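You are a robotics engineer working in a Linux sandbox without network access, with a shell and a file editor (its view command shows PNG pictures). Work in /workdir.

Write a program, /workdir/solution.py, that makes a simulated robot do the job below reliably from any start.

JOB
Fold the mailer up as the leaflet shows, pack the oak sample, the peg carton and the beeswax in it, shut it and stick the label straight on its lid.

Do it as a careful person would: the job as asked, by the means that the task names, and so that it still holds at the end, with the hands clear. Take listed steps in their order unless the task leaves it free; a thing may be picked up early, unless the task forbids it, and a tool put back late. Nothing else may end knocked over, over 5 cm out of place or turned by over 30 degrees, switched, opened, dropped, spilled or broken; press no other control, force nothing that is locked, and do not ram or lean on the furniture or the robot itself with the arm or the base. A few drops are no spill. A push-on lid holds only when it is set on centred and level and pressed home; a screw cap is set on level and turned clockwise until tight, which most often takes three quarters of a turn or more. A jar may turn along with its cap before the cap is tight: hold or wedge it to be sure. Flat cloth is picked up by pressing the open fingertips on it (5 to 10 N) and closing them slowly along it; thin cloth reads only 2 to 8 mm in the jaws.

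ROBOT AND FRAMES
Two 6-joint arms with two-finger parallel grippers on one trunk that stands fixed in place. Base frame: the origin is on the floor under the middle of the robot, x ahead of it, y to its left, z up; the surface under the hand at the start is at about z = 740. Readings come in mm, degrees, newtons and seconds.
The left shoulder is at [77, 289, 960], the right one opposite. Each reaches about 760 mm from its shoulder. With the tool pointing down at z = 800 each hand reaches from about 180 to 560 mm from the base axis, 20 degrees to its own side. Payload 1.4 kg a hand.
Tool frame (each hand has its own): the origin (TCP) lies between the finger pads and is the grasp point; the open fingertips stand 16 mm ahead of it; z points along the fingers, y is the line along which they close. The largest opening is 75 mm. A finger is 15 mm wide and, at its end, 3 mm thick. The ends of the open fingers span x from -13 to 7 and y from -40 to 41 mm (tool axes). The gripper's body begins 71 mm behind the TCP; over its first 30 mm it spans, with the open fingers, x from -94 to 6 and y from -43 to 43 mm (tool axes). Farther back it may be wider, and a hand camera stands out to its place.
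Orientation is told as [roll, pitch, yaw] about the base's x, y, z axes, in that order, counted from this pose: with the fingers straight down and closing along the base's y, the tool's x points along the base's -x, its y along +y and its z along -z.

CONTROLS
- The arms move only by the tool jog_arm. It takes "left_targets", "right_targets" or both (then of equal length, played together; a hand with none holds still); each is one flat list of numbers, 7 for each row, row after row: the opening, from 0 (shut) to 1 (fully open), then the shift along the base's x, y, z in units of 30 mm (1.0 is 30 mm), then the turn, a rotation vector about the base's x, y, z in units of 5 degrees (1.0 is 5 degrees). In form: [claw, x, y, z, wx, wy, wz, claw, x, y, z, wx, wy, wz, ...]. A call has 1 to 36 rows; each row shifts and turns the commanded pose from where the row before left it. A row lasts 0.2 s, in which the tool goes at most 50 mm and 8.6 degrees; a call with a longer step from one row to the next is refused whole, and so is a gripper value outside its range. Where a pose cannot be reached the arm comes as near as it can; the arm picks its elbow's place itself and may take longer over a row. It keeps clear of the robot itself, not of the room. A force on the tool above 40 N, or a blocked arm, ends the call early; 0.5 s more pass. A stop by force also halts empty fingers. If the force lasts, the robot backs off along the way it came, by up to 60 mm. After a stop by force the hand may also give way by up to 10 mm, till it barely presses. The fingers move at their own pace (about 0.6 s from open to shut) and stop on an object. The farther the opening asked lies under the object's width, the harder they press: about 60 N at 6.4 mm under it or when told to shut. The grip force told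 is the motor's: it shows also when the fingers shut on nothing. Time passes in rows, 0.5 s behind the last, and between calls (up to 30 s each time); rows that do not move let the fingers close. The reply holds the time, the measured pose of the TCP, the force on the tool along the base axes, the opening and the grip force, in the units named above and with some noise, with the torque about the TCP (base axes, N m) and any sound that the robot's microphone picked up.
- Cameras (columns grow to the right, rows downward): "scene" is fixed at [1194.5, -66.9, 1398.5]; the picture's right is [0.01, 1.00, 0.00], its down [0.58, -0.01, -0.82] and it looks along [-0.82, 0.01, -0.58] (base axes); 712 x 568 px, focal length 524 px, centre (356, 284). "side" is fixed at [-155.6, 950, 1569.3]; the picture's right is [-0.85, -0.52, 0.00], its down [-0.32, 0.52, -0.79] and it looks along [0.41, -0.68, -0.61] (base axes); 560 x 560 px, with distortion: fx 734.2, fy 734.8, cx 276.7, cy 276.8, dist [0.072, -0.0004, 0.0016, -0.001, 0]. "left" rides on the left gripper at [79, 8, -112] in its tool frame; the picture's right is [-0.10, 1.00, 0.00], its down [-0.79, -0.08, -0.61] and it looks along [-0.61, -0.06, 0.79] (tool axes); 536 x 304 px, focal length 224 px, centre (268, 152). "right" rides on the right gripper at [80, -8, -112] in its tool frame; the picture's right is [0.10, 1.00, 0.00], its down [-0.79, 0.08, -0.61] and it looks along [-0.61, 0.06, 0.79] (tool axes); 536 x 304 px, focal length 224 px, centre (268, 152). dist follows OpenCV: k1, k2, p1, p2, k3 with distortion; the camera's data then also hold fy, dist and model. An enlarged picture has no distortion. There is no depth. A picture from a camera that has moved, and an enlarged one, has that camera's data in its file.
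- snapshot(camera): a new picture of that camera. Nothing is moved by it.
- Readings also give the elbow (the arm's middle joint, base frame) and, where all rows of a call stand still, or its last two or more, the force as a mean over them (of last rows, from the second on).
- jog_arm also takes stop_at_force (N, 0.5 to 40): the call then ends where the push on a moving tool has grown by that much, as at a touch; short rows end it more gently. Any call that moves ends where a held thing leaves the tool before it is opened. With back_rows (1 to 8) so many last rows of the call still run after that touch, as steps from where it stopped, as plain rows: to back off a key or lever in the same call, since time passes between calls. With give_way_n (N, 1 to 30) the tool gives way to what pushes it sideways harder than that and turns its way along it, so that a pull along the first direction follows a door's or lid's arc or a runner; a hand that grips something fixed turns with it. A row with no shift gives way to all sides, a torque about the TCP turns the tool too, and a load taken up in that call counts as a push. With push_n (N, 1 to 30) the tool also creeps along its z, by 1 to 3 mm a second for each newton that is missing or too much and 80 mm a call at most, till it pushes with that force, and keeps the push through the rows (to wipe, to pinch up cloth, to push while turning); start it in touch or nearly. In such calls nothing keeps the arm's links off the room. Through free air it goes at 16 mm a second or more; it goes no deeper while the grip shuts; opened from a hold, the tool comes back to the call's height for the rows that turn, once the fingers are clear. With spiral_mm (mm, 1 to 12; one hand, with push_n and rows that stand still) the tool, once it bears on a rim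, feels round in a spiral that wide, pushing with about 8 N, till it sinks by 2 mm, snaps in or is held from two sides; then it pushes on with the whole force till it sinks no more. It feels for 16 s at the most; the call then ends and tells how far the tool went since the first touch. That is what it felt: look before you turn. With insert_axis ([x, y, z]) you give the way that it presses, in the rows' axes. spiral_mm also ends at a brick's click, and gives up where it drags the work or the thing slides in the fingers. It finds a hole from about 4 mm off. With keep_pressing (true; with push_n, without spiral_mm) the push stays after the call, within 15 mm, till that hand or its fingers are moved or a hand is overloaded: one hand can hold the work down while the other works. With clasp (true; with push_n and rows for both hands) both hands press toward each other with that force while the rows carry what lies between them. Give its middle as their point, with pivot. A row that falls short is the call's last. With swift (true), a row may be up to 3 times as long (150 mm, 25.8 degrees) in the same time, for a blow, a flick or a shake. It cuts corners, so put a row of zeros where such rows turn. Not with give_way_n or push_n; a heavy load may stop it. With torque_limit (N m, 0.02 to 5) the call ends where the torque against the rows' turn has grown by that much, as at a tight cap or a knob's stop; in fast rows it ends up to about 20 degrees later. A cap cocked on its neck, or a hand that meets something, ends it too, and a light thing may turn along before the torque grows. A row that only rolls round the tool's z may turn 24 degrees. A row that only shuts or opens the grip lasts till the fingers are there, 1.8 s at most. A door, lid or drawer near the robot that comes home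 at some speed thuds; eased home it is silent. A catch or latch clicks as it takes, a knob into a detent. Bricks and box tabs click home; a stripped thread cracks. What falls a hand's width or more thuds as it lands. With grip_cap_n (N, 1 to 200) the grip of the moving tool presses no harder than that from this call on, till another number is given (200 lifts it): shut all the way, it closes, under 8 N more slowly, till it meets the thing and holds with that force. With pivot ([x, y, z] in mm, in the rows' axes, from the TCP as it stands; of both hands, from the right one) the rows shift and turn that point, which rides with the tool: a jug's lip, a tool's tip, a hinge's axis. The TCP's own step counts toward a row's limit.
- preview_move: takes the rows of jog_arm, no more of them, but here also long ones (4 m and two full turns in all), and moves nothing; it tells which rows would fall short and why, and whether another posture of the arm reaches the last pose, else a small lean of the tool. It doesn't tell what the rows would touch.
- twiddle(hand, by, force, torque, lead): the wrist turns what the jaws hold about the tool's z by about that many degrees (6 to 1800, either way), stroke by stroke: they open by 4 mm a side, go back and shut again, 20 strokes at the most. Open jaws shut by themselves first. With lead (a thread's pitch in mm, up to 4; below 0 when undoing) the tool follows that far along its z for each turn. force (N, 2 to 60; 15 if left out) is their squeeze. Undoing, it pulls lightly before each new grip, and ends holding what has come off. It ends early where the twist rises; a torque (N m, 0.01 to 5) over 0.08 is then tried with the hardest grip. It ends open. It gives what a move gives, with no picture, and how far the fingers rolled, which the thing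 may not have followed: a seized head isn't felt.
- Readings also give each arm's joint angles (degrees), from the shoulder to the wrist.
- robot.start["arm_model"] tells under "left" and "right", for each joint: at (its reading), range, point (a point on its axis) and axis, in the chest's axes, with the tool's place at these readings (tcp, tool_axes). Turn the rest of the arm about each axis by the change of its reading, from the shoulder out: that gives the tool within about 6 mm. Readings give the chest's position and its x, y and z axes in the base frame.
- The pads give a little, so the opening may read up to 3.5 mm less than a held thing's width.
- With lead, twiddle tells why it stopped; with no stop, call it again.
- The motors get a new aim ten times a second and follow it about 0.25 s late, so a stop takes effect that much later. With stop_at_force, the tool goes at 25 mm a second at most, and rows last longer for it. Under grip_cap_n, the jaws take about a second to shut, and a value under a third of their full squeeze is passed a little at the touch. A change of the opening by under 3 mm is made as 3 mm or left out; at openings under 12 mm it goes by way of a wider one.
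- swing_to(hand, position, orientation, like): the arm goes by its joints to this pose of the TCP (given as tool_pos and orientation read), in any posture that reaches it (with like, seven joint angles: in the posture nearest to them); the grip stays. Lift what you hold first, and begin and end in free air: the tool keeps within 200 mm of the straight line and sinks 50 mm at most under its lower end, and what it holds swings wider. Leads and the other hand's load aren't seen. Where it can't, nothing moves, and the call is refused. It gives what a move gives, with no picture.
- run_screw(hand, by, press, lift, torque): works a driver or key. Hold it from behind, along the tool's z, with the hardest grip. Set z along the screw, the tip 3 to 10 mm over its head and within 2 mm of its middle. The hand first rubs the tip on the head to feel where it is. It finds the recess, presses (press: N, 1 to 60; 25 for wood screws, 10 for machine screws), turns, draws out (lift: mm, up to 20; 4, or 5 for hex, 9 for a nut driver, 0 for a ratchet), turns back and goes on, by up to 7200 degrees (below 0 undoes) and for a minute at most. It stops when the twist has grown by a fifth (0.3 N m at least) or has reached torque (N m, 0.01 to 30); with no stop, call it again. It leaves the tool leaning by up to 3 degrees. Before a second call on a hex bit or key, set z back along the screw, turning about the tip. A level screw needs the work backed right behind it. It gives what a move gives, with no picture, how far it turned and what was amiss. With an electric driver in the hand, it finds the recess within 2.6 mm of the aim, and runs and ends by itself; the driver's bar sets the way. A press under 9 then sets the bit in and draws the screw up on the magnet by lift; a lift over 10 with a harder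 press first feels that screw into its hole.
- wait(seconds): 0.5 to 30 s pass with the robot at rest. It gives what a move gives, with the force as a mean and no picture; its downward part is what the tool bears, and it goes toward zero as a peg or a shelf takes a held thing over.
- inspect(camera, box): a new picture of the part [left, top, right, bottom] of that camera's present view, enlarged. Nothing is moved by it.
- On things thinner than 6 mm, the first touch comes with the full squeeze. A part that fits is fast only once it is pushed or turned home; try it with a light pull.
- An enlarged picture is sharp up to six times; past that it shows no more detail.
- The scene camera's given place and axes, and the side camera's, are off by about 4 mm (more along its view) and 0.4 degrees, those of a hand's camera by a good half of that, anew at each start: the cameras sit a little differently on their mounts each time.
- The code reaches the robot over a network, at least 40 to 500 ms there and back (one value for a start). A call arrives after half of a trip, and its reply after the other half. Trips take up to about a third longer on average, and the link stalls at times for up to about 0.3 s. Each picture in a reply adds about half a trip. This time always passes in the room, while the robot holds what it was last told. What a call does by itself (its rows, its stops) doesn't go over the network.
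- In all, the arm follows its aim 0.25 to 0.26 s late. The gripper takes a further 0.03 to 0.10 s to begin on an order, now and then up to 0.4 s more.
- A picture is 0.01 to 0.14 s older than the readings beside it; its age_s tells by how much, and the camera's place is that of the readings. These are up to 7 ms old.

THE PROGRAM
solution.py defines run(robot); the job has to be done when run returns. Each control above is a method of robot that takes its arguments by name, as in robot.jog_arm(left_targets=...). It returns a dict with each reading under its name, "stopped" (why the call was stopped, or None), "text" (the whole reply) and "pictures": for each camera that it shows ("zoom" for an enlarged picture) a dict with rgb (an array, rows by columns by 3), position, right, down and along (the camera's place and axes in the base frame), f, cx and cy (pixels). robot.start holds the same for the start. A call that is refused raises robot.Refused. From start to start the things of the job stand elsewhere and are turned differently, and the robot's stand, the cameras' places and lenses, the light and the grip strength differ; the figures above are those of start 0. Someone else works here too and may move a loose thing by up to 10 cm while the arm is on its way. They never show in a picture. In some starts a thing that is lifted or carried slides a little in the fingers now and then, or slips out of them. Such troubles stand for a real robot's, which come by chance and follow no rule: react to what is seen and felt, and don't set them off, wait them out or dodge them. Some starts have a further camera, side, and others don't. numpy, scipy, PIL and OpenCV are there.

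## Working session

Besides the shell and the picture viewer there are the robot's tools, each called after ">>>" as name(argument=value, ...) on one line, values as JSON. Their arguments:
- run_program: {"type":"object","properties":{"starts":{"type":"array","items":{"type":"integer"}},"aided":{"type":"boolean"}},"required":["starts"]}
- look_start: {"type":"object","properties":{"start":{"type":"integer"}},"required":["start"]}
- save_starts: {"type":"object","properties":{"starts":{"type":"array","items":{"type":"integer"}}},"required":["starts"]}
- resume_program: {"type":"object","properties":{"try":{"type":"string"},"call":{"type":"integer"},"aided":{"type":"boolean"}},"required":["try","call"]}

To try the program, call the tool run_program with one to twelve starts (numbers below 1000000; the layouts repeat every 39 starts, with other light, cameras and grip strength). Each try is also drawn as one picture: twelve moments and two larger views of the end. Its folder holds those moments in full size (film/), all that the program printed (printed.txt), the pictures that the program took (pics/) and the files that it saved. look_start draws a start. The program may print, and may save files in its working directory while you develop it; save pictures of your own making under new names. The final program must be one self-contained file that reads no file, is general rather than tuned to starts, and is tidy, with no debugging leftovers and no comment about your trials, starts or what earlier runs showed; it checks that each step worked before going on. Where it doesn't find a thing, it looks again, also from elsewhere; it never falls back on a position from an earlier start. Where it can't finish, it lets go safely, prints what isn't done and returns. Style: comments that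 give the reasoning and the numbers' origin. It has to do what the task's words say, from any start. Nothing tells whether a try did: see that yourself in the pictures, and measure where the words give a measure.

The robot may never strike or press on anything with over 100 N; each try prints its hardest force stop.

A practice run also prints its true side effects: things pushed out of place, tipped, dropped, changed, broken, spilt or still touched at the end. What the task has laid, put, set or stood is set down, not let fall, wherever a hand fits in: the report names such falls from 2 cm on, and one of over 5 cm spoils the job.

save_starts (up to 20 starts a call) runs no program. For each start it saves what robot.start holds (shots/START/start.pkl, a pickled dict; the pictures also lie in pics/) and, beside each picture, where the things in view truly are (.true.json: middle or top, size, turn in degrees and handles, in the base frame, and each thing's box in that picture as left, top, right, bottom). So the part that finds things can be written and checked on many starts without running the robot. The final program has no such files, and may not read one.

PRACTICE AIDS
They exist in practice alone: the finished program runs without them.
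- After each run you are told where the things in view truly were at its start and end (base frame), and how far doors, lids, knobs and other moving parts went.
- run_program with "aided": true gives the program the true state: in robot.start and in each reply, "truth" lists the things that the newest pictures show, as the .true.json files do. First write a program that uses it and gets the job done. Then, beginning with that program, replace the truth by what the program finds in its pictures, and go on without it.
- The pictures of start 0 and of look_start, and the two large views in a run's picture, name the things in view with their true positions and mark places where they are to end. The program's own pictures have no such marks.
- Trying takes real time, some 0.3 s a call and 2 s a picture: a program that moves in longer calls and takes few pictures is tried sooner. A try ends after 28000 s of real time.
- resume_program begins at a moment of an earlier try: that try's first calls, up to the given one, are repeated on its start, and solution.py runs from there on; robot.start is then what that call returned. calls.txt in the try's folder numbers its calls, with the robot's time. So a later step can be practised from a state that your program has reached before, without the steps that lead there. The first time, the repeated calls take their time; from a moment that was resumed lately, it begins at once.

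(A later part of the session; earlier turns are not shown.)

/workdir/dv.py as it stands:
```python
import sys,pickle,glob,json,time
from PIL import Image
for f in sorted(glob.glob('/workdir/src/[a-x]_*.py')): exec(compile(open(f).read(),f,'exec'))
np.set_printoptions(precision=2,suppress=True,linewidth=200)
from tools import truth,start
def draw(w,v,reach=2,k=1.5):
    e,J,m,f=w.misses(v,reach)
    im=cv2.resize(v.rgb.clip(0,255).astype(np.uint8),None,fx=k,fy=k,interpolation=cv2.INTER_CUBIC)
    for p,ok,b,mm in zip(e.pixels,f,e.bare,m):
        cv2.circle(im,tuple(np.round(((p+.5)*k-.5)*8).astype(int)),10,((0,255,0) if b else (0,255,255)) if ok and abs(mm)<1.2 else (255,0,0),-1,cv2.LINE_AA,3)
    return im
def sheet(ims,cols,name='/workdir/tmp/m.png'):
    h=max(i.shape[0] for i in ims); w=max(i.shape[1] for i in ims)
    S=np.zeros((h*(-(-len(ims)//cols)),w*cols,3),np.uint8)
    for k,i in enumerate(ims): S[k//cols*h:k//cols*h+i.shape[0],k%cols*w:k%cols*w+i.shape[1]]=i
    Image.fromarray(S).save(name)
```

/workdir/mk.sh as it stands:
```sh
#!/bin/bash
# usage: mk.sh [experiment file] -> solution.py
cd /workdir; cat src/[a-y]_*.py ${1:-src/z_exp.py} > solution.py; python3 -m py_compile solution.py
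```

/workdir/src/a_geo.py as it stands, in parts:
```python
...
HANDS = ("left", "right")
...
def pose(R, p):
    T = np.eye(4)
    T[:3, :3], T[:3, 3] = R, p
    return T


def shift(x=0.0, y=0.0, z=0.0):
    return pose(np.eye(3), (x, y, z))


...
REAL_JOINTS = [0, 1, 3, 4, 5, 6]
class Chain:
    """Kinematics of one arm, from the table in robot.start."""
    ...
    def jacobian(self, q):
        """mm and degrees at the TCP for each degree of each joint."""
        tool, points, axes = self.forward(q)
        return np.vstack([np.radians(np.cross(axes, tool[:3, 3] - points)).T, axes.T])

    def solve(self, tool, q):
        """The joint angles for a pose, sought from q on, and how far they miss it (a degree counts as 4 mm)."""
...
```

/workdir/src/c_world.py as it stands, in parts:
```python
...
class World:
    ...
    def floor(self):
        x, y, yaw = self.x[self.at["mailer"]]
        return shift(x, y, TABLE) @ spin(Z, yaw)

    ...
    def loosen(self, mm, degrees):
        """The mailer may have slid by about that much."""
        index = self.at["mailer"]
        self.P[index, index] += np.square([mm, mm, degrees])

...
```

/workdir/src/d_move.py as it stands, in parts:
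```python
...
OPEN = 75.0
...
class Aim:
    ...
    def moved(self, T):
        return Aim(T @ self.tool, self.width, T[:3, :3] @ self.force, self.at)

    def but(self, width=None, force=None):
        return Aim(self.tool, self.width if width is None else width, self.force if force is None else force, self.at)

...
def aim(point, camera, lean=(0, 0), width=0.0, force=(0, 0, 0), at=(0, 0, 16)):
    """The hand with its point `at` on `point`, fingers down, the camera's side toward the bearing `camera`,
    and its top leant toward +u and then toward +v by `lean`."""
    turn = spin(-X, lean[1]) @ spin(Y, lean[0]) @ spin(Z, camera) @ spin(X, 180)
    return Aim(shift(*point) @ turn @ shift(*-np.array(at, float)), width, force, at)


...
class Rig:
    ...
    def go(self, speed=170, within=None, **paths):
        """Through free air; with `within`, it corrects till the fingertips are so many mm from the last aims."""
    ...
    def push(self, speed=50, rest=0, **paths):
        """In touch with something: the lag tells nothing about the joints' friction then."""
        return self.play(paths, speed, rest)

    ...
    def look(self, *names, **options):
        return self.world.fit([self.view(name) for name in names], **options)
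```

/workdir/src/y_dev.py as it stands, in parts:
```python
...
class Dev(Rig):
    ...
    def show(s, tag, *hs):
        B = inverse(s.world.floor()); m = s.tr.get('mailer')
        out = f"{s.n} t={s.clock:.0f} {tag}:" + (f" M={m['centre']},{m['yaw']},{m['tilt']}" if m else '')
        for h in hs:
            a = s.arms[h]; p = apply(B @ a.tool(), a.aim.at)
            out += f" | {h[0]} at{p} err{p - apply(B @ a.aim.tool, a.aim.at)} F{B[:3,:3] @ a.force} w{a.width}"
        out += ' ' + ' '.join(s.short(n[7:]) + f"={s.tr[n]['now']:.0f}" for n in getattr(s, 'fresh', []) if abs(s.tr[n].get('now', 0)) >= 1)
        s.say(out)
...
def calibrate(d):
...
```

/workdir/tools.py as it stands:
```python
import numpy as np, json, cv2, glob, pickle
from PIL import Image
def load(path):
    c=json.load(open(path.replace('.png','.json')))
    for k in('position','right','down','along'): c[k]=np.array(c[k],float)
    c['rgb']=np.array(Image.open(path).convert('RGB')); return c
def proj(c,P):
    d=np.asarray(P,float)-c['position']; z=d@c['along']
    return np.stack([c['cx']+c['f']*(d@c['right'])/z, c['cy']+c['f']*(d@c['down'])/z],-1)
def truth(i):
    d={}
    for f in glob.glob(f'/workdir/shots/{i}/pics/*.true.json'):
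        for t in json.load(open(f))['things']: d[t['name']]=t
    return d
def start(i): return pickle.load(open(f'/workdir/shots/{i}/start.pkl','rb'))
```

>>> run_program(starts=[32,7,26,71], aided=true)

```text
start 32: the program ran to its end; ended at 26 s after 31 calls; force stops 0; side effects: care box is still touched; picture: runs/012_start32/film.png
truly, at the start (base frame, mm): mailer middle [353.0, -7.0, 741.0], turned -92.0 degrees; oak sample middle [530.0, 212.0, 748.0], turned 17.0 degrees; mailer inside top [357.0, -7.0, 743.0], turned -92.0 degrees; peg carton middle [457.0, 341.0, 748.0], turned 40.0 degrees; beeswax middle [287.0, 333.0, 748.0], turned 145.0 degrees; label middle [359.0, -343.0, 815.0], turned -80.0 degrees; mailer left inner wall middle [359.0, 196.0, 741.0], turned to 0.0 degrees (shut 90.0, open 0.0); mailer right outer wall middle [349.0, -134.0, 741.0], turned to -0.0 degrees (shut 90.0, open 0.0); mailer left wall top middle [358.0, 159.0, 741.0], turned to 0.0 degrees (shut 90.0, open 0.0); mailer right front ear middle [257.0, -120.0, 741.0], turned to -0.0 degrees (shut 90.0, open 0.0); mailer right wall top middle [348.0, -172.0, 741.0], turned to 0.0 degrees (shut 90.0, open 0.0); mailer left outer wall middle [357.0, 121.0, 741.0], turned to -0.0 degrees (shut 90.0, open 0.0); mailer right inner wall middle [347.0, -210.0, 741.0], turned to 0.0 degrees (shut 90.0, open 0.0); mailer left front ear middle [264.0, 112.0, 741.0], turned to -0.0 degrees (shut 90.0, open 0.0); mailer front wall middle [260.0, -4.0, 741.0], turned to 0.0 degrees (shut 90.0, open 0.0); mailer right back ear middle [442.0, -125.0, 741.0], turned to 0.0 degrees (shut 90.0, open 0.0)
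truly, at the end (base frame, mm): mailer middle [358.0, -7.0, 741.0], turned -89.0 degrees; oak sample middle [530.0, 212.0, 748.0], turned 17.0 degrees; mailer inside top [362.0, -7.0, 743.0], turned -89.0 degrees; peg carton middle [457.0, 341.0, 748.0], turned 40.0 degrees; beeswax middle [287.0, 333.0, 748.0], turned 145.0 degrees; label middle [359.0, -343.0, 815.0], turned -80.0 degrees; mailer left outer wall middle [357.0, 121.0, 742.0], turned to 0.0 degrees (shut 90.0, open 0.0); mailer front wall middle [265.0, -8.0, 742.0], turned to 0.8 degrees (shut 90.0, open 0.0); mailer right front ear middle [268.0, -125.0, 742.0], turned to 0.0 degrees (shut 90.0, open 0.0); mailer left back ear middle [449.0, 110.0, 742.0], turned to 0.0 degrees (shut 90.0, open 0.0); mailer back wall middle [452.0, -6.0, 742.0], turned to 0.0 degrees (shut 90.0, open 0.0); mailer left wall top middle [356.0, 159.0, 742.0], turned to 0.0 degrees (shut 90.0, open 0.0); mailer right outer wall middle [360.0, -135.0, 741.0], turned to -0.0 degrees (shut 90.0, open 0.0); mailer left front ear middle [265.0, 108.0, 742.0], turned to 0.0 degrees (shut 90.0, open 0.0); mailer right wall top middle [360.0, -173.0, 741.0], turned to -0.0 degrees (shut 90.0, open 0.0); mailer left inner wall middle [356.0, 196.0, 742.0], turned to -0.0 degrees (shut 90.0, open 0.0)
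truly, parts that move: mailer left inner wall turns from 90 (shut) to 0 (open) degrees: 0 at the start, 0 to 0 on the way, -0 at the end; mailer right outer wall turns from 90 (shut) to 0 (open) degrees: -0 at the start, -0 to -0 on the way, -0 at the end; mailer left wall top turns from 90 (shut) to 0 (open) degrees: 0 at the start, 0 to 0 on the way, 0 at the end; mailer right front ear turns from 90 (shut) to 0 (open) degrees: -0 at the start, -0 to -0 on the way, 0 at the end; mailer right wall top turns from 90 (shut) to 0 (open) degrees: 0 at the start, 0 to 0 on the way, -0 at the end; mailer left outer wall turns from 90 (shut) to 0 (open) degrees: -0 at the start, -0 to -0 on the way, 0 at the end; mailer right inner wall turns from 90 (shut) to 0 (open) degrees: 0 at the start, 0 to 0 on the way, 0 at the end; mailer left front ear turns from 90 (shut) to 0 (open) degrees: -0 at the start, -0 to -0 on the way, 0 at the end

start 7: the program ran to its end; ended at 25 s after 31 calls; force stops 0; side effects: care box is still touched; picture: runs/012_start7/film.png
truly, at the start (base frame, mm): mailer middle [366.0, -20.0, 741.0], turned -87.0 degrees; oak sample middle [531.0, 375.0, 748.0], turned -112.0 degrees; mailer inside top [370.0, -19.0, 743.0], turned -87.0 degrees; peg carton middle [423.0, 370.0, 748.0], turned -75.0 degrees; beeswax middle [318.0, 352.0, 748.0], turned 148.0 degrees; label middle [393.0, -336.0, 815.0], turned -83.0 degrees; mailer front wall middle [273.0, -24.0, 741.0], turned to 0.0 degrees (shut 90.0, open 0.0); mailer left inner wall middle [357.0, 183.0, 741.0], turned to 0.0 degrees (shut 90.0, open 0.0); mailer right front ear middle [279.0, -140.0, 741.0], turned to -0.0 degrees (shut 90.0, open 0.0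); mailer left wall top middle [359.0, 146.0, 741.0], turned to 0.0 degrees (shut 90.0, open 0.0); mailer left front ear middle [269.0, 93.0, 741.0], turned to -0.0 degrees (shut 90.0, open 0.0); mailer left outer wall middle [360.0, 108.0, 741.0], turned to -0.0 degrees (shut 90.0, open 0.0); mailer right outer wall middle [371.0, -147.0, 741.0], turned to -0.0 degrees (shut 90.0, open 0.0); mailer right wall top middle [373.0, -185.0, 741.0], turned to 0.0 degrees (shut 90.0, open 0.0); mailer back wall middle [459.0, -16.0, 741.0], turned to -0.0 degrees (shut 90.0, open 0.0); mailer left back ear middle [453.0, 101.0, 741.0], turned to 0.0 degrees (shut 90.0, open 0.0)
truly, at the end (base frame, mm): mailer middle [371.0, -19.0, 741.0], turned -85.0 degrees; oak sample middle [531.0, 375.0, 748.0], turned -112.0 degrees; mailer inside top [375.0, -18.0, 743.0], turned -85.0 degrees; peg carton middle [423.0, 370.0, 748.0], turned -75.0 degrees; beeswax middle [318.0, 352.0, 748.0], turned 148.0 degrees; label middle [393.0, -336.0, 815.0], turned -83.0 degrees; mailer left outer wall middle [361.0, 109.0, 742.0], turned to 0.0 degrees (shut 90.0, open 0.0); mailer front wall middle [278.0, -26.0, 742.0], turned to 0.8 degrees (shut 90.0, open 0.0); mailer right front ear middle [289.0, -142.0, 742.0], turned to 0.0 degrees (shut 90.0, open 0.0); mailer left back ear middle [453.0, 105.0, 742.0], turned to 0.0 degrees (shut 90.0, open 0.0); mailer back wall middle [464.0, -11.0, 741.0], turned to 0.0 degrees (shut 90.0, open 0.0); mailer left wall top middle [358.0, 147.0, 742.0], turned to 0.0 degrees (shut 90.0, open 0.0); mailer right outer wall middle [381.0, -146.0, 742.0], turned to 0.0 degrees (shut 90.0, open 0.0); mailer left front ear middle [270.0, 90.0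, 742.0], turned to 0.0 degrees (shut 90.0, open 0.0); mailer right wall top middle [384.0, -184.0, 742.0], turned to -0.0 degrees (shut 90.0, open 0.0); mailer left inner wall middle [355.0, 184.0, 742.0], turned to -0.0 degrees (shut 90.0, open 0.0)
truly, parts that move: mailer front wall turns from 90 (shut) to 0 (open) degrees: 0 at the start, 0 to 1.6 on the way, 0.8 at the end; mailer left inner wall turns from 90 (shut) to 0 (open) degrees: 0 at the start, 0 to 0 on the way, -0 at the end; mailer right front ear turns from 90 (shut) to 0 (open) degrees: -0 at the start, -0 to -0 on the way, 0 at the end; mailer left wall top turns from 90 (shut) to 0 (open) degrees: 0 at the start, 0 to 0 on the way, 0 at the end; mailer left front ear turns from 90 (shut) to 0 (open) degrees: -0 at the start, -0 to -0 on the way, 0 at the end; mailer left outer wall turns from 90 (shut) to 0 (open) degrees: -0 at the start, -0 to -0 on the way, 0 at the end; mailer right outer wall turns from 90 (shut) to 0 (open) degrees: -0 at the start, -0 to -0 on the way, 0 at the end; mailer right wall top turns from 90 (shut) to 0 (open) degrees: 0 at the start, 0 to 0 on the way, -0 at the end
TROUBLE None ['right hand out of reach, approached as far as the arm can: row 1 (row 1: the arm would meet the other arm; short by 5.0 mm and 0.0 degrees)']

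start 26: the program ran to its end; ended at 33 s after 31 calls; force stops 0; side effects: care box is still touched; care box front is still touched; picture: runs/012_start26/film.png
truly, at the start (base frame, mm): mailer middle [348.0, -21.0, 741.0], turned -84.0 degrees; oak sample middle [524.0, 297.0, 748.0], turned -127.0 degrees; mailer inside top [352.0, -20.0, 743.0], turned -84.0 degrees; peg carton middle [390.0, 302.0, 748.0], turned -164.0 degrees; beeswax middle [256.0, 285.0, 748.0], turned 32.0 degrees; label middle [474.0, -247.0, 815.0], turned -81.0 degrees; mailer front wall middle [255.0, -30.0, 741.0], turned to 0.0 degrees (shut 90.0, open 0.0); mailer right front ear middle [268.0, -146.0, 741.0], turned to -0.0 degrees (shut 90.0, open 0.0); mailer left front ear middle [244.0, 86.0, 741.0], turned to -0.0 degrees (shut 90.0, open 0.0); mailer left inner wall middle [327.0, 181.0, 741.0], turned to 0.0 degrees (shut 90.0, open 0.0); mailer right outer wall middle [361.0, -148.0, 741.0], turned to -0.0 degrees (shut 90.0, open 0.0); mailer left outer wall middle [334.0, 107.0, 741.0], turned to -0.0 degrees (shut 90.0, open 0.0); mailer left wall top middle [331.0, 144.0, 741.0], turned to 0.0 degrees (shut 90.0, open 0.0); mailer back wall middle [441.0, -11.0, 741.0], turned to -0.0 degrees (shut 90.0, open 0.0); mailer right wall top middle [365.0, -186.0, 741.0], turned to 0.0 degrees (shut 90.0, open 0.0); mailer right back ear middle [451.0, -127.0, 741.0], turned to 0.0 degrees (shut 90.0, open 0.0)
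truly, at the end (base frame, mm): mailer middle [357.0, -19.0, 741.0], turned -79.0 degrees; oak sample middle [524.0, 297.0, 748.0], turned -127.0 degrees; mailer inside top [361.0, -18.0, 743.0], turned -79.0 degrees; peg carton middle [390.0, 302.0, 748.0], turned -164.0 degrees; beeswax middle [256.0, 285.0, 748.0], turned 32.0 degrees; label middle [474.0, -247.0, 815.0], turned -81.0 degrees; mailer front wall middle [266.0, -37.0, 742.0], turned to 0.7 degrees (shut 90.0, open 0.0); mailer left outer wall middle [333.0, 106.0, 742.0], turned to 0.0 degrees (shut 90.0, open 0.0); mailer right front ear middle [289.0, -151.0, 742.0], turned to 0.0 degrees (shut 90.0, open 0.0); mailer left back ear middle [425.0, 113.0, 742.0], turned to 0.0 degrees (shut 90.0, open 0.0); mailer back wall middle [449.0, -1.0, 741.0], turned to 0.0 degrees (shut 90.0, open 0.0); mailer left wall top middle [325.0, 144.0, 742.0], turned to -0.0 degrees (shut 90.0, open 0.0); mailer left front ear middle [244.0, 77.0, 742.0], turned to 0.0 degrees (shut 90.0, open 0.0); mailer right outer wall middle [382.0, -145.0, 742.0], turned to 0.0 degrees (shut 90.0, open 0.0); mailer left inner wall middle [318.0, 180.0, 742.0], turned to -0.0 degrees (shut 90.0, open 0.0); mailer right wall top middle [389.0, -182.0, 742.0], turned to -0.0 degrees (shut 90.0, open 0.0)
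truly, parts that move: mailer front wall turns from 90 (shut) to 0 (open) degrees: 0 at the start, 0 to 0.7 on the way, 0.7 at the end; mailer right front ear turns from 90 (shut) to 0 (open) degrees: -0 at the start, -0 to -0 on the way, 0 at the end; mailer left front ear turns from 90 (shut) to 0 (open) degrees: -0 at the start, -0 to -0 on the way, 0 at the end; mailer left inner wall turns from 90 (shut) to 0 (open) degrees: 0 at the start, 0 to 0 on the way, -0 at the end; mailer right outer wall turns from 90 (shut) to 0 (open) degrees: -0 at the start, -0 to -0 on the way, 0 at the end; mailer left outer wall turns from 90 (shut) to 0 (open) degrees: -0 at the start, -0 to -0 on the way, 0 at the end; mailer left wall top turns from 90 (shut) to 0 (open) degrees: 0 at the start, 0 to 0 on the way, -0 at the end; mailer back wall turns from 90 (shut) to 0 (open) degrees: -0 at the start, -0 to -0 on the way, 0 at the end
TROUBLE None ['right hand out of reach, approached as far as the arm can: row 2 (row 2: the arm would meet the other arm; short by 5.0 mm and 1.0 degrees)']
TROUBLE None ['right hand out of reach, approached as far as the arm can: row 1 (row 1: the arm would meet the other arm; short by 12.0 mm and 1.0 degrees)']
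TROUBLE None ['right hand out of reach, approached as far as the arm can: row 1 (row 1: the arm would meet the other arm; short by 6.0 mm and 0.0 degrees)']
TROUBLE None ['right hand out of reach, approached as far as the arm can: row 1 (row 1: the arm would meet the other arm; short by 4.0 mm and 0.0 degrees)']
TROUBLE None ['right hand out of reach, approached as far as the arm can: row 1 (row 1: the arm would meet the other arm; short by 4.0 mm and 0.0 degrees)']

start 71: the program ran to its end; ended at 26 s after 31 calls; force stops 0; side effects: care box is still touched; picture: runs/012_start71/film.png
truly, at the start (base frame, mm): mailer middle [353.0, -7.0, 741.0], turned -92.0 degrees; oak sample middle [530.0, 212.0, 748.0], turned 17.0 degrees; mailer inside top [357.0, -7.0, 743.0], turned -92.0 degrees; peg carton middle [457.0, 341.0, 748.0], turned 40.0 degrees; beeswax middle [287.0, 333.0, 748.0], turned 145.0 degrees; label middle [359.0, -343.0, 815.0], turned -80.0 degrees; mailer right front ear middle [257.0, -120.0, 741.0], turned to -0.0 degrees (shut 90.0, open 0.0); mailer front wall middle [260.0, -4.0, 741.0], turned to 0.0 degrees (shut 90.0, open 0.0); mailer right outer wall middle [349.0, -134.0, 741.0], turned to -0.0 degrees (shut 90.0, open 0.0); mailer left inner wall middle [359.0, 196.0, 741.0], turned to 0.0 degrees (shut 90.0, open 0.0); mailer left wall top middle [358.0, 159.0, 741.0], turned to 0.0 degrees (shut 90.0, open 0.0); mailer right wall top middle [348.0, -172.0, 741.0], turned to 0.0 degrees (shut 90.0, open 0.0); mailer left outer wall middle [357.0, 121.0, 741.0], turned to -0.0 degrees (shut 90.0, open 0.0); mailer left front ear middle [264.0, 112.0, 741.0], turned to -0.0 degrees (shut 90.0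, open 0.0); mailer right inner wall middle [347.0, -210.0, 741.0], turned to 0.0 degrees (shut 90.0, open 0.0); mailer right back ear middle [442.0, -125.0, 741.0], turned to 0.0 degrees (shut 90.0, open 0.0)
truly, at the end (base frame, mm): mailer middle [355.0, -7.0, 741.0], turned -91.0 degrees; oak sample middle [530.0, 212.0, 748.0], turned 17.0 degrees; mailer inside top [359.0, -7.0, 743.0], turned -91.0 degrees; peg carton middle [457.0, 341.0, 748.0], turned 40.0 degrees; beeswax middle [287.0, 333.0, 748.0], turned 145.0 degrees; label middle [359.0, -343.0, 815.0], turned -80.0 degrees; mailer left outer wall middle [356.0, 121.0, 742.0], turned to 0.0 degrees (shut 90.0, open 0.0); mailer right front ear middle [262.0, -122.0, 742.0], turned to 0.0 degrees (shut 90.0, open 0.0); mailer front wall middle [262.0, -6.0, 742.0], turned to 0.9 degrees (shut 90.0, open 0.0); mailer left back ear middle [448.0, 108.0, 742.0], turned to 0.0 degrees (shut 90.0, open 0.0); mailer back wall middle [449.0, -8.0, 742.0], turned to 0.0 degrees (shut 90.0, open 0.0); mailer left wall top middle [357.0, 159.0, 742.0], turned to -0.0 degrees (shut 90.0, open 0.0); mailer right outer wall middle [354.0, -135.0, 742.0], turned to 0.0 degrees (shut 90.0, open 0.0); mailer left front ear middle [264.0, 110.0, 742.0], turned to 0.0 degrees (shut 90.0, open 0.0); mailer right wall top middle [353.0, -173.0, 742.0], turned to -0.0 degrees (shut 90.0, open 0.0); mailer left inner wall middle [357.0, 196.0, 742.0], turned to -0.0 degrees (shut 90.0, open 0.0)
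truly, parts that move: mailer right front ear turns from 90 (shut) to 0 (open) degrees: -0 at the start, -0 to -0 on the way, 0 at the end; mailer front wall turns from 90 (shut) to 0 (open) degrees: 0 at the start, 0 to 0.9 on the way, 0.9 at the end; mailer right outer wall turns from 90 (shut) to 0 (open) degrees: -0 at the start, -0 to -0 on the way, 0 at the end; mailer left inner wall turns from 90 (shut) to 0 (open) degrees: 0 at the start, 0 to 0 on the way, -0 at the end; mailer left wall top turns from 90 (shut) to 0 (open) degrees: 0 at the start, 0 to 0 on the way, -0 at the end; mailer right wall top turns from 90 (shut) to 0 (open) degrees: 0 at the start, 0 to 0 on the way, -0 at the end; mailer left outer wall turns from 90 (shut) to 0 (open) degrees: -0 at the start, -0 to -0 on the way, 0 at the end; mailer left front ear turns from 90 (shut) to 0 (open) degrees: -0 at the start, -0 to -0 on the way, 0 at the end
```

```bash
cd /workdir && cut -c1-260 runs/012_start32/log.txt; cat > t3.py <<'EOF'
from dv import *
A=[];Bb=[]
for f in sorted(glob.glob('runs/012_*/log.pkl')):
    D=pickle.load(open(f,'rb'))
    for h in HANDS:
        ch=Chain(D['start'],h); a=[];b=[]
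        for l in D['log']:
            r=l['r']; told=pose(Rotation.from_euler('xyz',r[h+'_orientation'],degrees=True).as_matrix()@np.diag([-1.,1,-1]),r[h+'_tool_pos'])
            q=ch.solve(told,np.array(r[h+'_joint angles'])[REAL_JOINTS])[0]; qc=ch.solve(l[h][0],q)[0]
            J=ch.jacobian(q); tau=np.array(r[h+'_contact_force'])@J[:3]/np.radians(1)/1000+np.array(r[h+'_wrist_torque'])@J[3:]
            a.append(qc-q);b.append(-tau)
            if 'reach' in r['text']: a.pop();b.pop();break
        a=np.array(a);b=np.array(b)
        fit=np.array([np.polyfit(b[:,j],a[:,j],1) for j in range(6)])
        print(f[5:16],h[0],'give',fit[:,0],'off',fit[:,1],'res',np.array([np.std(a[:,j]-np.polyval(fit[j],b[:,j])) for j in range(6)]),'lead',l[h][4][0],l[h][4][1])
EOF
python3 t3.py
```

```text
1 t=2 cal: M=[353.0, -7.0, 741.0],-92.0,0 | l at[-141.    13.4  128.5] err[-0.4 -1.5 -1.5] F[-3.2 -7.3 -1.7] w75.0 | r at[140.2  22.7 125.5] err[ 1.  -2.3 -4.5] F[-2.   3.   2.1] w75.0 
   look 3 ('left', 'right') 346/378 mailer [353.  -7. -92.] d [-0. -0.  0.] 
4 t=4 cal: M=[353.0, -7.0, 741.0],-92.0,0 | l at[-130.4  -36.6   90.4] err[-1.5 -2.   0.4] F[2.  1.3 0.1] w75.0 | r at[129.3 -25.2  90.1] err[-1.6  0.1  0.1] F[-2.   3.1 -0.6] w75.0 
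   look 6 ('left', 'right') 546/626 mailer [353.   -7.  -92.1] d [-0.  0. -0.] 
7 t=7 cal: M=[353.0, -7.0, 741.0],-92.0,0 | l at[-131.1   56.9  100.9] err[1.  1.6 0.9] F[ -5.2 -11.1  -1.2] w75.0 | r at[127.8  66.  102.6] err[0.1 1.3 2.6] F[  6.  -10.   -0.6] w75.0 
   look 9 ('left', 'right') 399/423 mailer [353.   -7.  -92.1] d [ 0. -0. -0.] 
10 t=9 cal: M=[353.0, -7.0, 741.0],-92.0,0 | l at[-119.3   -4.2   70. ] err[0.7 0.1 0. ] F[ 2.6  6.6 -0.6] w75.0 | r at[120.3   3.9  71.4] err[ 0.4 -0.4  1.4] F[-3.7  6.  -1.1] w75.0 
   look 12 ('left', 'right') 505/564 mailer [353.   -7.  -92.1] d [-0. -0.  0.] 
/workdir/runs/012_start32
16 t=14 above: M=[353.0, -7.0, 741.0],-92.0,0 | l at[-55.3  15.9  13.2] err[-0.3  0.9  0.2] F[-1.4 -2.7  1.9] w0.0 | r at[  51.2 -132.5   10. ] err[ 1.2 -0.   0. ] F[-2.1 -0.7 -1.8] w75.0 
   look 18 ('left', 'right') 268/288 mailer [353.   -7.  -92.1] d [-0.  0.  0.] 
18 t=14 above: M=[353.0, -7.0, 741.0],-92.0,0 | l at[-55.6  16.   13.1] err[-0.6  1.   0.1] F[-1.4 -2.7  1.9] w0.0 | r at[  52.7 -133.2    9.2] err[ 2.7 -0.7 -0.8] F[-2.1 -0.7 -1.8] w75.0 
19 t=16 down: M=[353.0, -7.0, 741.0],-92.0,0 | l at[-58.   14.2   3.2] err[-3.  -0.8  0.2] F[-0.6  1.8 13.2] w0.0 | r at[  48.2 -132.1    2.2] err[-1.8  0.4  2.2] F[ 1.  -0.9  7.2] w75.0 
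   look 21 ('left', 'right') 264/285 mailer [353.   -7.  -92.1] d [-0.  0.  0.] 
21 t=16 down: M=[353.0, -7.0, 741.0],-92.0,0 | l at[-57.   14.3   4. ] err[-2.  -0.7  1. ] F[-0.6  1.8 13.2] w0.0 | r at[  48.6 -131.6    2.3] err[-1.4  0.9  2.3] F[ 1.  -0.9  7.2] w75.0 
22 t=17 edge: M=[357.0, -7.0, 741.0],-90.0,0 | l at[-57.1  15.6   4.4] err[-2.1  0.6  1.4] F[-0.1  0.9  8.2] w0.0 | r at[  53.4 -119.1    3.3] err[3.4 8.4 3.3] F[ 1.6 -5.3  1.5] w75.0 
   look 23 ('right',) 50/107 mailer [353.   -7.  -92.1] d [-0.  0.  0.] 
23 t=17 edge: M=[357.0, -7.0, 741.0],-90.0,0 | l at[-57.1  15.6   4.4] err[-2.1  0.6  1.4] F[-0.1  0.9  8.2] w0.0 | r at[  55.  -120.2    2.6] err[5.  7.3 2.6] F[ 1.6 -5.3  1.5] w75.0 
24 t=18 lift 5: M=[358.0, -7.0, 741.0],-89.0,0 | l at[-56.9  16.    4.3] err[-1.9  0.9  1.3] F[-1.5  2.1 13.9] w0.0 | r at[  55.3 -119.1    5.5] err[ 5.3  8.2 -0.4] F[ 0.7 -3.3 -5.3] w75.0 fw=2
25 t=19 lift 15: M=[358.0, -7.0, 741.0],-89.0,0 | l at[-56.9  16.1   4.3] err[-1.9  1.1  1.3] F[-1.2  0.3 13. ] w0.0 | r at[  44.4 -106.4   20.4] err[-5.6 18.8  2.7] F[-0.7  1.  -2.5] w75.0 
27 t=20 lift 30: M=[358.0, -7.0, 741.0],-89.0,0 | l at[-56.9  16.1   4.4] err[-1.9  1.1  1.4] F[-1.1  0.2 13.7] w0.0 | r at[  48.1 -103.6   32.7] err[-1.9 14.7 -1.6] F[-0.5 -1.8 -3.8] w75.0 
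28 t=22 lift 45: M=[358.0, -7.0, 741.0],-89.0,0 | l at[-56.9  16.1   4.4] err[-1.9  1.   1.4] F[-0.7  1.6 13.3] w0.0 | r at[  53.9 -105.6   41.5] err[ 3.9  1.8 -7. ] F[ 3.1 -4.7 -3.6] w74.6 
29 t=25 90: M=[358.0, -7.0, 741.0],-89.0,0 | l at[-56.8  16.1   4.3] err[-1.8  1.1  1.3] F[ 0.2  0.6 14.1] w0.0 | r at[ 60.5 -58.3  46.9] err[0.5 2.2 0.4] F[ 1.7 -4.5  1.1] w75.0 
31 t=26 released: M=[358.0, -7.0, 741.0],-89.0,0 | l at[-56.8  16.1   4.3] err[-1.8  1.1  1.3] F[-0.5  0.8 13.8] w0.0 | r at[ 59.1 -94.8  43.7] err[-0.9  0.7  1. ] F[-1.1  4.  -1.3] w75.0 
012_start26 l give [0.23 0.63 0.42 0.29 1.77 0.75] off [ 0.08  0.28 -0.21  0.5   0.41  0.06] res [0.22 1.06 0.53 1.36 0.39 0.3 ] lead [-0.32 -1.   -0.95 -0.25 -0.61 -0.24] [0.28 0.8  0.61 0.81 0.37 0.37]
012_start26 r give [ 0.5   0.15  0.32 -0.41  1.38  0.53] off [-0.15  0.22  0.03 -0.3  -0.23  0.11] res [0.21 0.62 0.41 0.54 0.27 0.43] lead [-0.24 -0.99 -0.64 -0.65 -0.43 -0.36] [0.16 0.44 0.88 0.49 0.24 0.46]
012_start32 l give [0.07 0.54 0.49 0.23 2.8  0.01] off [ 0.19  0.76  0.46  0.25  0.35 -0.25] res [0.17 0.71 0.56 0.55 0.58 0.43] lead [-0.27 -0.66 -0.69 -0.39 -0.56 -0.38] [0.27 0.8  0.45 0.18 0.49 0.22]
012_start32 r give [0.51 0.42 0.33 0.07 2.07 1.23] off [-0.04  0.01 -0.04 -0.62  0.05 -0.06] res [0.28 0.75 0.46 1.02 0.8  0.35] lead [-0.52 -0.79 -0.32 -0.71 -0.67 -0.49] [0.36 0.57 0.47 0.03 0.39 0.52]
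012_start7/ l give [0.6  0.7  0.42 0.34 3.14 1.06] off [-0.15  0.41  0.17  0.93  0.32 -0.1 ] res [0.24 0.86 0.49 1.27 0.37 0.27] lead [-0.25 -0.78 -0.56 -0.04 -0.64 -0.5 ] [0.26 0.68 0.09 0.22 0.44 0.22]
012_start7/ r give [0.49 0.36 0.33 0.34 2.61 1.34] off [-0.18 -0.14 -0.23 -0.66  0.02 -0.09] res [0.31 0.89 0.3  1.44 0.71 0.35] lead [-0.4  -0.88 -0.88 -0.23 -0.55 -0.48] [0.21 0.7  0.43 0.5  0.5  0.49]
012_start71 l give [0.19 0.7  0.62 0.13 3.8  1.02] off [-0.01  0.06  0.3   0.36  0.02 -0.22] res [0.14 0.81 0.65 0.7  0.4  0.48] lead [-0.2  -1.   -0.5  -0.55 -0.46 -0.22] [0.15 0.65 0.92 0.33 0.38 0.14]
012_start71 r give [0.63 0.41 0.3  0.39 2.49 1.79] off [-0.17 -0.28  0.11 -0.52  0.02 -0.05] res [0.26 0.8  0.42 1.09 0.82 0.36] lead [-0.36 -1.12 -0.33 -0.26 -0.46 -0.38] [0.   0.5  0.73 0.5  0.48 0.27]
```

```bash
cd /workdir
cat > src/z_exp.py <<'EOF'
def experiment(d):
    w = d.world; calibrate(d); n = int(os.getcwd().split('start')[-1]) if 'start' in os.getcwd() else int(os.environ.get('V', 32))
    if n < 39: geometry(d)
    else: sweep(d, n)
def geometry(d):
    w = d.world; F = w.floor()
    def both(lean, z, f=(0, 0, 0), width=OPEN):
        s = 1 if lean[1] < 0 else -1 if lean[1] > 0 else 0
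        return dict(left=[aim((-190, -125 - 0, z), 180, (-lean[0], lean[1]), width, f, at=(0, -s * width / 2, 16)).moved(F @ shift(0, (1 - s) * width / 2 - 12, 0))],
                    right=[aim((190, -125, z), 0, lean, width, f, at=(0, s * width / 2, 16)).moved(F @ shift(0, (1 - s) * width / 2 - 12, 0))])
    for lean, width in (((0, -3), OPEN), ((0, -12), OPEN), ((0, -25), OPEN), ((25, -5), OPEN), ((-15, -5), OPEN)):
        d.go(**both(lean, 25)); d.go(**both(lean, 6)); d.push(**both(lean, 0, (0, 0, -3))); d.look('left', 'right'); d.show(f'touch {lean}', *HANDS)
        d.push(**both(lean, 15))
    d.go(**both((0, -8), 8))
    for f in ((0, 0, -8), (0, 0, -16), (0, 0, -24), (0, 3, -24), (0, 6, -24), (0, 9, -24), (0, -3, -24), (0, -6, -24), (0, -9, -24), (0, 0, -24), (4, 0, -24), (8, 0, -24), (-4, 0, -24), (-8, 0, -24)):
        d.push(**both((0, -8), 0, f), rest=2); d.show(f'force {f}', *HANDS)
    d.push(**both((0, -8), 30))
def sweep(d, n):
    w = d.world
    hold = aim((-15, 35, 3), 180, (-25, 5), 0, at=(7, 0, 16)).moved(w.floor())
    d.go(left=[hold.moved(shift(z=8))], right=[aim((60, -140, 50), 0, (0, -12), OPEN, at=(0, 37.5, 16)).moved(w.floor())])
    d.push(left=[hold, hold.but(force=-14 * Z)])
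    cases = [(l, f) for l in (3, 8, 14, 22) for f in (2, 4)]
    for lean, f in cases[::1 if n % 2 else -1]:
        def at(v, z, force=(0, 0, 0)): return aim((25, v, z), 0, (0, -lean), OPEN, force, at=(0, 37.5, 16)).moved(w.floor())
        d.go(right=[at(-135, 20), at(-132, 7)]); w.loosen(3, 1); d.look('left', 'right')
        d.push(right=[at(-130, 0, (0, 0, -1)), at(-127.5, 0, (0, f, -1))], speed=30); d.show(f'edge {lean} {f}', 'right')
        d.push(right=[at(-127, 10, (0, f, 0))], speed=50); d.show(f'   lift', 'right')
        d.push(right=[at(-140, 20)])
EOF
./mk.sh && python3 fake.py 32 && V=71 python3 fake.py 32
```

```text
start 32 cpu 0.8 57 t=54 force (-8, 0, -24): M=
start 32 cpu 0.6 61 t=49    lift: M=[353.0, -7.
```

>>> run_program(starts=[7,71,46], aided=true)

```text
start 7: the program ran to its end; ended at 51 s after 58 calls; force stops 1, the hardest at 51 N; side effects: none; picture: runs/013_start7/film.png
truly, at the start (base frame, mm): mailer middle [366.0, -20.0, 741.0], turned -87.0 degrees; oak sample middle [531.0, 375.0, 748.0], turned -112.0 degrees; mailer inside top [370.0, -19.0, 743.0], turned -87.0 degrees; peg carton middle [423.0, 370.0, 748.0], turned -75.0 degrees; beeswax middle [318.0, 352.0, 748.0], turned 148.0 degrees; label middle [393.0, -336.0, 815.0], turned -83.0 degrees; mailer front wall middle [273.0, -24.0, 741.0], turned to 0.0 degrees (shut 90.0, open 0.0); mailer left inner wall middle [357.0, 183.0, 741.0], turned to 0.0 degrees (shut 90.0, open 0.0); mailer right front ear middle [279.0, -140.0, 741.0], turned to -0.0 degrees (shut 90.0, open 0.0); mailer left wall top middle [359.0, 146.0, 741.0], turned to 0.0 degrees (shut 90.0, open 0.0); mailer left front ear middle [269.0, 93.0, 741.0], turned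 to -0.0 degrees (shut 90.0, open 0.0); mailer left outer wall middle [360.0, 108.0, 741.0], turned to -0.0 degrees (shut 90.0, open 0.0); mailer right outer wall middle [371.0, -147.0, 741.0], turned to -0.0 degrees (shut 90.0, open 0.0); mailer right wall top middle [373.0, -185.0, 741.0], turned to 0.0 degrees (shut 90.0, open 0.0); mailer back wall middle [459.0, -16.0, 741.0], turned to -0.0 degrees (shut 90.0, open 0.0); mailer left back ear middle [453.0, 101.0, 741.0], turned to 0.0 degrees (shut 90.0, open 0.0)
truly, at the end (base frame, mm): mailer middle [367.0, -37.0, 742.0], turned -83.0 degrees; oak sample middle [531.0, 375.0, 748.0], turned -112.0 degrees; mailer inside top [370.0, -36.0, 743.0], turned -83.0 degrees; peg carton middle [423.0, 370.0, 748.0], turned -75.0 degrees; beeswax middle [318.0, 352.0, 748.0], turned 148.0 degrees; label middle [393.0, -336.0, 815.0], turned -83.0 degrees; mailer right front ear middle [289.0, -163.0, 742.0], turned to 0.0 degrees (shut 90.0, open 0.0); mailer left inner wall middle [343.0, 165.0, 742.0], turned to 0.0 degrees (shut 90.0, open 0.0); mailer left wall top middle [347.0, 128.0, 742.0], turned to 0.0 degrees (shut 90.0, open 0.0); mailer left front ear middle [261.0, 68.0, 742.0], turned to -0.0 degrees (shut 90.0, open 0.0); mailer left outer wall middle [352.0, 90.0, 742.0], turned to 0.0 degrees (shut 90.0, open 0.0); mailer right wall top middle [386.0, -202.0, 742.0], turned to 0.0 degrees (shut 90.0, open 0.0); mailer right outer wall middle [382.0, -164.0, 742.0], turned to -0.0 degrees (shut 90.0, open 0.0); mailer right inner wall middle [390.0, -239.0, 742.0], turned to 0.0 degrees (shut 90.0, open 0.0); mailer front wall middle [274.0, -48.0, 742.0], turned to -0.0 degrees (shut 90.0, open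 0.0); mailer left back ear middle [444.0, 89.0, 742.0], turned to 0.0 degrees (shut 90.0, open 0.0)
truly, parts that move: mailer front wall turns from 90 (shut) to 0 (open) degrees: 0 at the start, 0 to 0 on the way, -0 at the end; mailer left inner wall turns from 90 (shut) to 0 (open) degrees: 0 at the start, 0 to 0 on the way, 0 at the end; mailer right front ear turns from 90 (shut) to 0 (open) degrees: -0 at the start, -0 to -0 on the way, 0 at the end; mailer left wall top turns from 90 (shut) to 0 (open) degrees: 0 at the start, 0 to 0 on the way, 0 at the end; mailer left front ear turns from 90 (shut) to 0 (open) degrees: -0 at the start, -0 to -0 on the way, -0 at the end; mailer left outer wall turns from 90 (shut) to 0 (open) degrees: -0 at the start, -0 to -0 on the way, 0 at the end; mailer right outer wall turns from 90 (shut) to 0 (open) degrees: -0 at the start, -0 to -0 on the way, -0 at the end; mailer right wall top turns from 90 (shut) to 0 (open) degrees: 0 at the start, 0 to 0 on the way, 0 at the end
TROUBLE None ["left hand out of reach, approached as far as the arm can: row 2 (row 2: the arm would meet the robot's body; short by 8.0 mm and 6.0 degrees)"]
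TROUBLE None ["left hand out of reach, approached as far as the arm can: row 1 (row 1: the arm would meet the robot's body; short by 25.0 mm and 1.0 degrees)"]
TROUBLE None ["left hand out of reach, approached as far as the arm can: row 1 (row 1: the arm would meet the robot's body; short by 18.0 mm and 3.0 degrees)", "right hand out of reach, approached as far as the arm can: row 1 (row 1: the arm would meet the robot's body; short by 8.0 mm and 1.0 degrees)"]
TROUBLE None ["left hand out of reach, approached as far as the arm can: row 4 (row 4: the arm would meet the robot's body; short by 28.0 mm and 6.0 degrees)", "right hand out of reach, approached as far as the arm can: row 4 (row 4: the arm would meet the robot's body; short by 18.0 mm and 4.0 degrees)"]
TROUBLE None ["left hand out of reach, approached as far as the arm can: row 1 (row 1: the arm would meet the robot's body; short by 21.0 mm and 5.0 degrees)", "right hand out of reach, approached as far as the arm can: row 1 (row 1: the arm would meet the robot's body; short by 24.0 mm and 5.0 degrees)"]
TROUBLE None ["left hand out of reach, approached as far as the arm can: row 1 (row 1: the arm would meet the robot's body; short by 21.0 mm and 5.0 degrees)", "right hand out of reach, approached as far as the arm can: row 1 (row 1: the arm would meet the robot's body; short by 25.0 mm and 5.0 degrees)"]
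TROUBLE stopped in row 5 (right hand): the force on the tool passed its limit at 51 N (the readings are from after the stop); the commanded pose is now the measured one []
TROUBLE None ["right hand out of reach, approached as far as the arm can: row 1 (row 1: the arm would meet the robot's body; short by 15.0 mm and 4.0 degrees)"]
TROUBLE None ["left hand out of reach, approached as far as the arm can: row 1 (row 1: the arm would meet the robot's body; short by 5.0 mm and 1.0 degrees)"]

start 71: the program ran to its end; ended at 47 s after 62 calls; force stops 0; side effects: care box is still touched; picture: runs/013_start71/film.png
truly, at the start (base frame, mm): mailer middle [353.0, -7.0, 741.0], turned -92.0 degrees; oak sample middle [530.0, 212.0, 748.0], turned 17.0 degrees; mailer inside top [357.0, -7.0, 743.0], turned -92.0 degrees; peg carton middle [457.0, 341.0, 748.0], turned 40.0 degrees; beeswax middle [287.0, 333.0, 748.0], turned 145.0 degrees; label middle [359.0, -343.0, 815.0], turned -80.0 degrees; mailer right front ear middle [257.0, -120.0, 741.0], turned to -0.0 degrees (shut 90.0, open 0.0); mailer front wall middle [260.0, -4.0, 741.0], turned to 0.0 degrees (shut 90.0, open 0.0); mailer right outer wall middle [349.0, -134.0, 741.0], turned to -0.0 degrees (shut 90.0, open 0.0); mailer left inner wall middle [359.0, 196.0, 741.0], turned to 0.0 degrees (shut 90.0, open 0.0); mailer left wall top middle [358.0, 159.0, 741.0], turned to 0.0 degrees (shut 90.0, open 0.0); mailer right wall top middle [348.0, -172.0, 741.0], turned to 0.0 degrees (shut 90.0, open 0.0); mailer left outer wall middle [357.0, 121.0, 741.0], turned to -0.0 degrees (shut 90.0, open 0.0); mailer left front ear middle [264.0, 112.0, 741.0], turned to -0.0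 degrees (shut 90.0, open 0.0); mailer right inner wall middle [347.0, -210.0, 741.0], turned to 0.0 degrees (shut 90.0, open 0.0); mailer right back ear middle [442.0, -125.0, 741.0], turned to 0.0 degrees (shut 90.0, open 0.0)
truly, at the end (base frame, mm): mailer middle [353.0, -7.0, 741.0], turned -92.0 degrees; oak sample middle [530.0, 212.0, 748.0], turned 17.0 degrees; mailer inside top [357.0, -7.0, 743.0], turned -92.0 degrees; peg carton middle [457.0, 341.0, 748.0], turned 40.0 degrees; beeswax middle [287.0, 333.0, 748.0], turned 145.0 degrees; label middle [359.0, -343.0, 815.0], turned -80.0 degrees; mailer back wall middle [447.0, -9.0, 741.0], turned to 0.0 degrees (shut 90.0, open 0.0); mailer front wall middle [260.0, -4.0, 742.0], turned to 0.7 degrees (shut 90.0, open 0.0); mailer right front ear middle [258.0, -120.0, 742.0], turned to -0.0 degrees (shut 90.0, open 0.0); mailer left back ear middle [449.0, 107.0, 742.0], turned to 0.0 degrees (shut 90.0, open 0.0); mailer left outer wall middle [357.0, 121.0, 742.0], turned to 0.0 degrees (shut 90.0, open 0.0); mailer right back ear middle [442.0, -126.0, 742.0], turned to 0.0 degrees (shut 90.0, open 0.0); mailer right outer wall middle [349.0, -134.0, 742.0], turned to 0.0 degrees (shut 90.0, open 0.0); mailer lid middle [539.0, -12.0, 741.0], turned to -0.0 degrees (shut 90.0, open 0.0); mailer left wall top middle [358.0, 159.0, 742.0], turned to -0.0 degrees (shut 90.0, open 0.0); mailer left front ear middle [264.0, 112.0, 742.0], turned to -0.0 degrees (shut 90.0, open 0.0)
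truly, parts that move: mailer right front ear turns from 90 (shut) to 0 (open) degrees: -0 at the start, -0 to -0 on the way, -0 at the end; mailer front wall turns from 90 (shut) to 0 (open) degrees: 0 at the start, 0 to 5.5 on the way, 0.7 at the end; mailer right outer wall turns from 90 (shut) to 0 (open) degrees: -0 at the start, -0 to -0 on the way, 0 at the end; mailer left inner wall turns from 90 (shut) to 0 (open) degrees: 0 at the start, 0 to 0 on the way, 0 at the end; mailer left wall top turns from 90 (shut) to 0 (open) degrees: 0 at the start, 0 to 0 on the way, -0 at the end; mailer right wall top turns from 90 (shut) to 0 (open) degrees: 0 at the start, 0 to 0 on the way, 0 at the end; mailer left outer wall turns from 90 (shut) to 0 (open) degrees: -0 at the start, -0 to -0 on the way, 0 at the end; mailer left front ear turns from 90 (shut) to 0 (open) degrees: -0 at the start, -0 to -0 on the way, -0 at the end
TROUBLE None ["right hand out of reach, approached as far as the arm can: row 4 (row 4: the arm would meet the robot's body; short by 3.0 mm and 1.0 degrees)"]
TROUBLE None ["right hand out of reach, approached as far as the arm can: row 2 (row 2: the arm would meet the robot's body; short by 6.0 mm and 1.0 degrees)"]
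TROUBLE None ["right hand out of reach, approached as far as the arm can: row 1 (row 1: the arm would meet the robot's body; short by 3.0 mm and 4.0 degrees)"]
TROUBLE None ["right hand out of reach, approached as far as the arm can: row 1 (row 1: the arm would meet the robot's body; short by 12.0 mm and 1.0 degrees)"]
TROUBLE None ["right hand out of reach, approached as far as the arm can: row 2 (row 2: the arm would meet the robot's body; short by 13.0 mm and 1.0 degrees)"]
TROUBLE None ["right hand out of reach, approached as far as the arm can: row 3 (row 3: the arm would meet the robot's body; short by 5.0 mm and 0.0 degrees)"]
TROUBLE None ["right hand out of reach, approached as far as the arm can: row 1 (row 1: the arm would meet the robot's body; short by 12.0 mm and 1.0 degrees)"]
TROUBLE None ["right hand out of reach, approached as far as the arm can: row 2 (row 2: the arm would meet the robot's body; short by 9.0 mm and 1.0 degrees)"]

start 46: the program ran to its end; ended at 73 s after 62 calls; force stops 0; side effects: care box is still touched; care box front is still touched; picture: runs/013_start46/film.png
truly, at the start (base frame, mm): mailer middle [366.0, -20.0, 741.0], turned -87.0 degrees; oak sample middle [531.0, 375.0, 748.0], turned -112.0 degrees; mailer inside top [370.0, -19.0, 743.0], turned -87.0 degrees; peg carton middle [423.0, 370.0, 748.0], turned -75.0 degrees; beeswax middle [318.0, 352.0, 748.0], turned 148.0 degrees; label middle [393.0, -336.0, 815.0], turned -83.0 degrees; mailer front wall middle [273.0, -24.0, 741.0], turned to 0.0 degrees (shut 90.0, open 0.0); mailer left inner wall middle [357.0, 183.0, 741.0], turned to 0.0 degrees (shut 90.0, open 0.0); mailer right front ear middle [279.0, -140.0, 741.0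], turned to -0.0 degrees (shut 90.0, open 0.0); mailer left front ear middle [269.0, 93.0, 741.0], turned to -0.0 degrees (shut 90.0, open 0.0); mailer left wall top middle [359.0, 146.0, 741.0], turned to 0.0 degrees (shut 90.0, open 0.0); mailer right outer wall middle [371.0, -147.0, 741.0], turned to -0.0 degrees (shut 90.0, open 0.0); mailer left outer wall middle [360.0, 108.0, 741.0], turned to -0.0 degrees (shut 90.0, open 0.0); mailer right wall top middle [373.0, -185.0, 741.0], turned to 0.0 degrees (shut 90.0, open 0.0); mailer back wall middle [459.0, -16.0, 741.0], turned to -0.0 degrees (shut 90.0, open 0.0); mailer right back ear middle [463.0, -132.0, 741.0], turned to 0.0 degrees (shut 90.0, open 0.0)
truly, at the end (base frame, mm): mailer middle [367.0, -19.0, 741.0], turned -87.0 degrees; oak sample middle [531.0, 375.0, 748.0], turned -112.0 degrees; mailer inside top [371.0, -19.0, 743.0], turned -87.0 degrees; peg carton middle [423.0, 370.0, 748.0], turned -75.0 degrees; beeswax middle [318.0, 352.0, 748.0], turned 148.0 degrees; label middle [393.0, -336.0, 815.0], turned -83.0 degrees; mailer front wall middle [274.0, -24.0, 741.0], turned to -0.0 degrees (shut 90.0, open 0.0); mailer back wall middle [461.0, -15.0, 742.0], turned to 0.0 degrees (shut 90.0, open 0.0); mailer right front ear middle [281.0, -140.0, 742.0], turned to 0.0 degrees (shut 90.0, open 0.0); mailer left back ear middle [453.0, 101.0, 742.0], turned to 0.0 degrees (shut 90.0, open 0.0); mailer left outer wall middle [361.0, 109.0, 742.0], turned to 0.0 degrees (shut 90.0, open 0.0); mailer left front ear middle [269.0, 92.0, 742.0], turned to 0.0 degrees (shut 90.0, open 0.0); mailer right back ear middle [465.0, -131.0, 742.0], turned to 0.0 degrees (shut 90.0, open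 0.0); mailer right outer wall middle [373.0, -147.0, 742.0], turned to 0.0 degrees (shut 90.0, open 0.0); mailer left wall top middle [359.0, 146.0, 742.0], turned to -0.0 degrees (shut 90.0, open 0.0); mailer lid middle [552.0, -10.0, 742.0], turned to -0.0 degrees (shut 90.0, open 0.0)
truly, parts that move: mailer front wall turns from 90 (shut) to 0 (open) degrees: 0 at the start, 0 to 4.3 on the way, -0 at the end; mailer left inner wall turns from 90 (shut) to 0 (open) degrees: 0 at the start, 0 to 0 on the way, 0 at the end; mailer right front ear turns from 90 (shut) to 0 (open) degrees: -0 at the start, -0 to -0 on the way, 0 at the end; mailer left front ear turns from 90 (shut) to 0 (open) degrees: -0 at the start, -0 to -0 on the way, 0 at the end; mailer left wall top turns from 90 (shut) to 0 (open) degrees: 0 at the start, 0 to 0 on the way, -0 at the end; mailer right outer wall turns from 90 (shut) to 0 (open) degrees: -0 at the start, -0 to -0 on the way, 0 at the end; mailer left outer wall turns from 90 (shut) to 0 (open) degrees: -0 at the start, -0 to -0 on the way, 0 at the end; mailer right wall top turns from 90 (shut) to 0 (open) degrees: 0 at the start, 0 to 0 on the way, 0 at the end
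TROUBLE None ["right hand out of reach, approached as far as the arm can: row 2 (row 2: the arm would meet the robot's body; short by 10.0 mm and 1.0 degrees)"]
TROUBLE None ['right hand out of reach, approached as far as the arm can: row 1 (row 1: the arm would meet the other arm; short by 4.0 mm and 0.0 degrees)']
TROUBLE None ['right hand out of reach, approached as far as the arm can: row 3 (row 3: the arm would meet the other arm; short by 8.0 mm and 2.0 degrees)']
TROUBLE None ['right hand out of reach, approached as far as the arm can: row 1 (row 1: the arm would meet the other arm; short by 14.0 mm and 1.0 degrees)']
```

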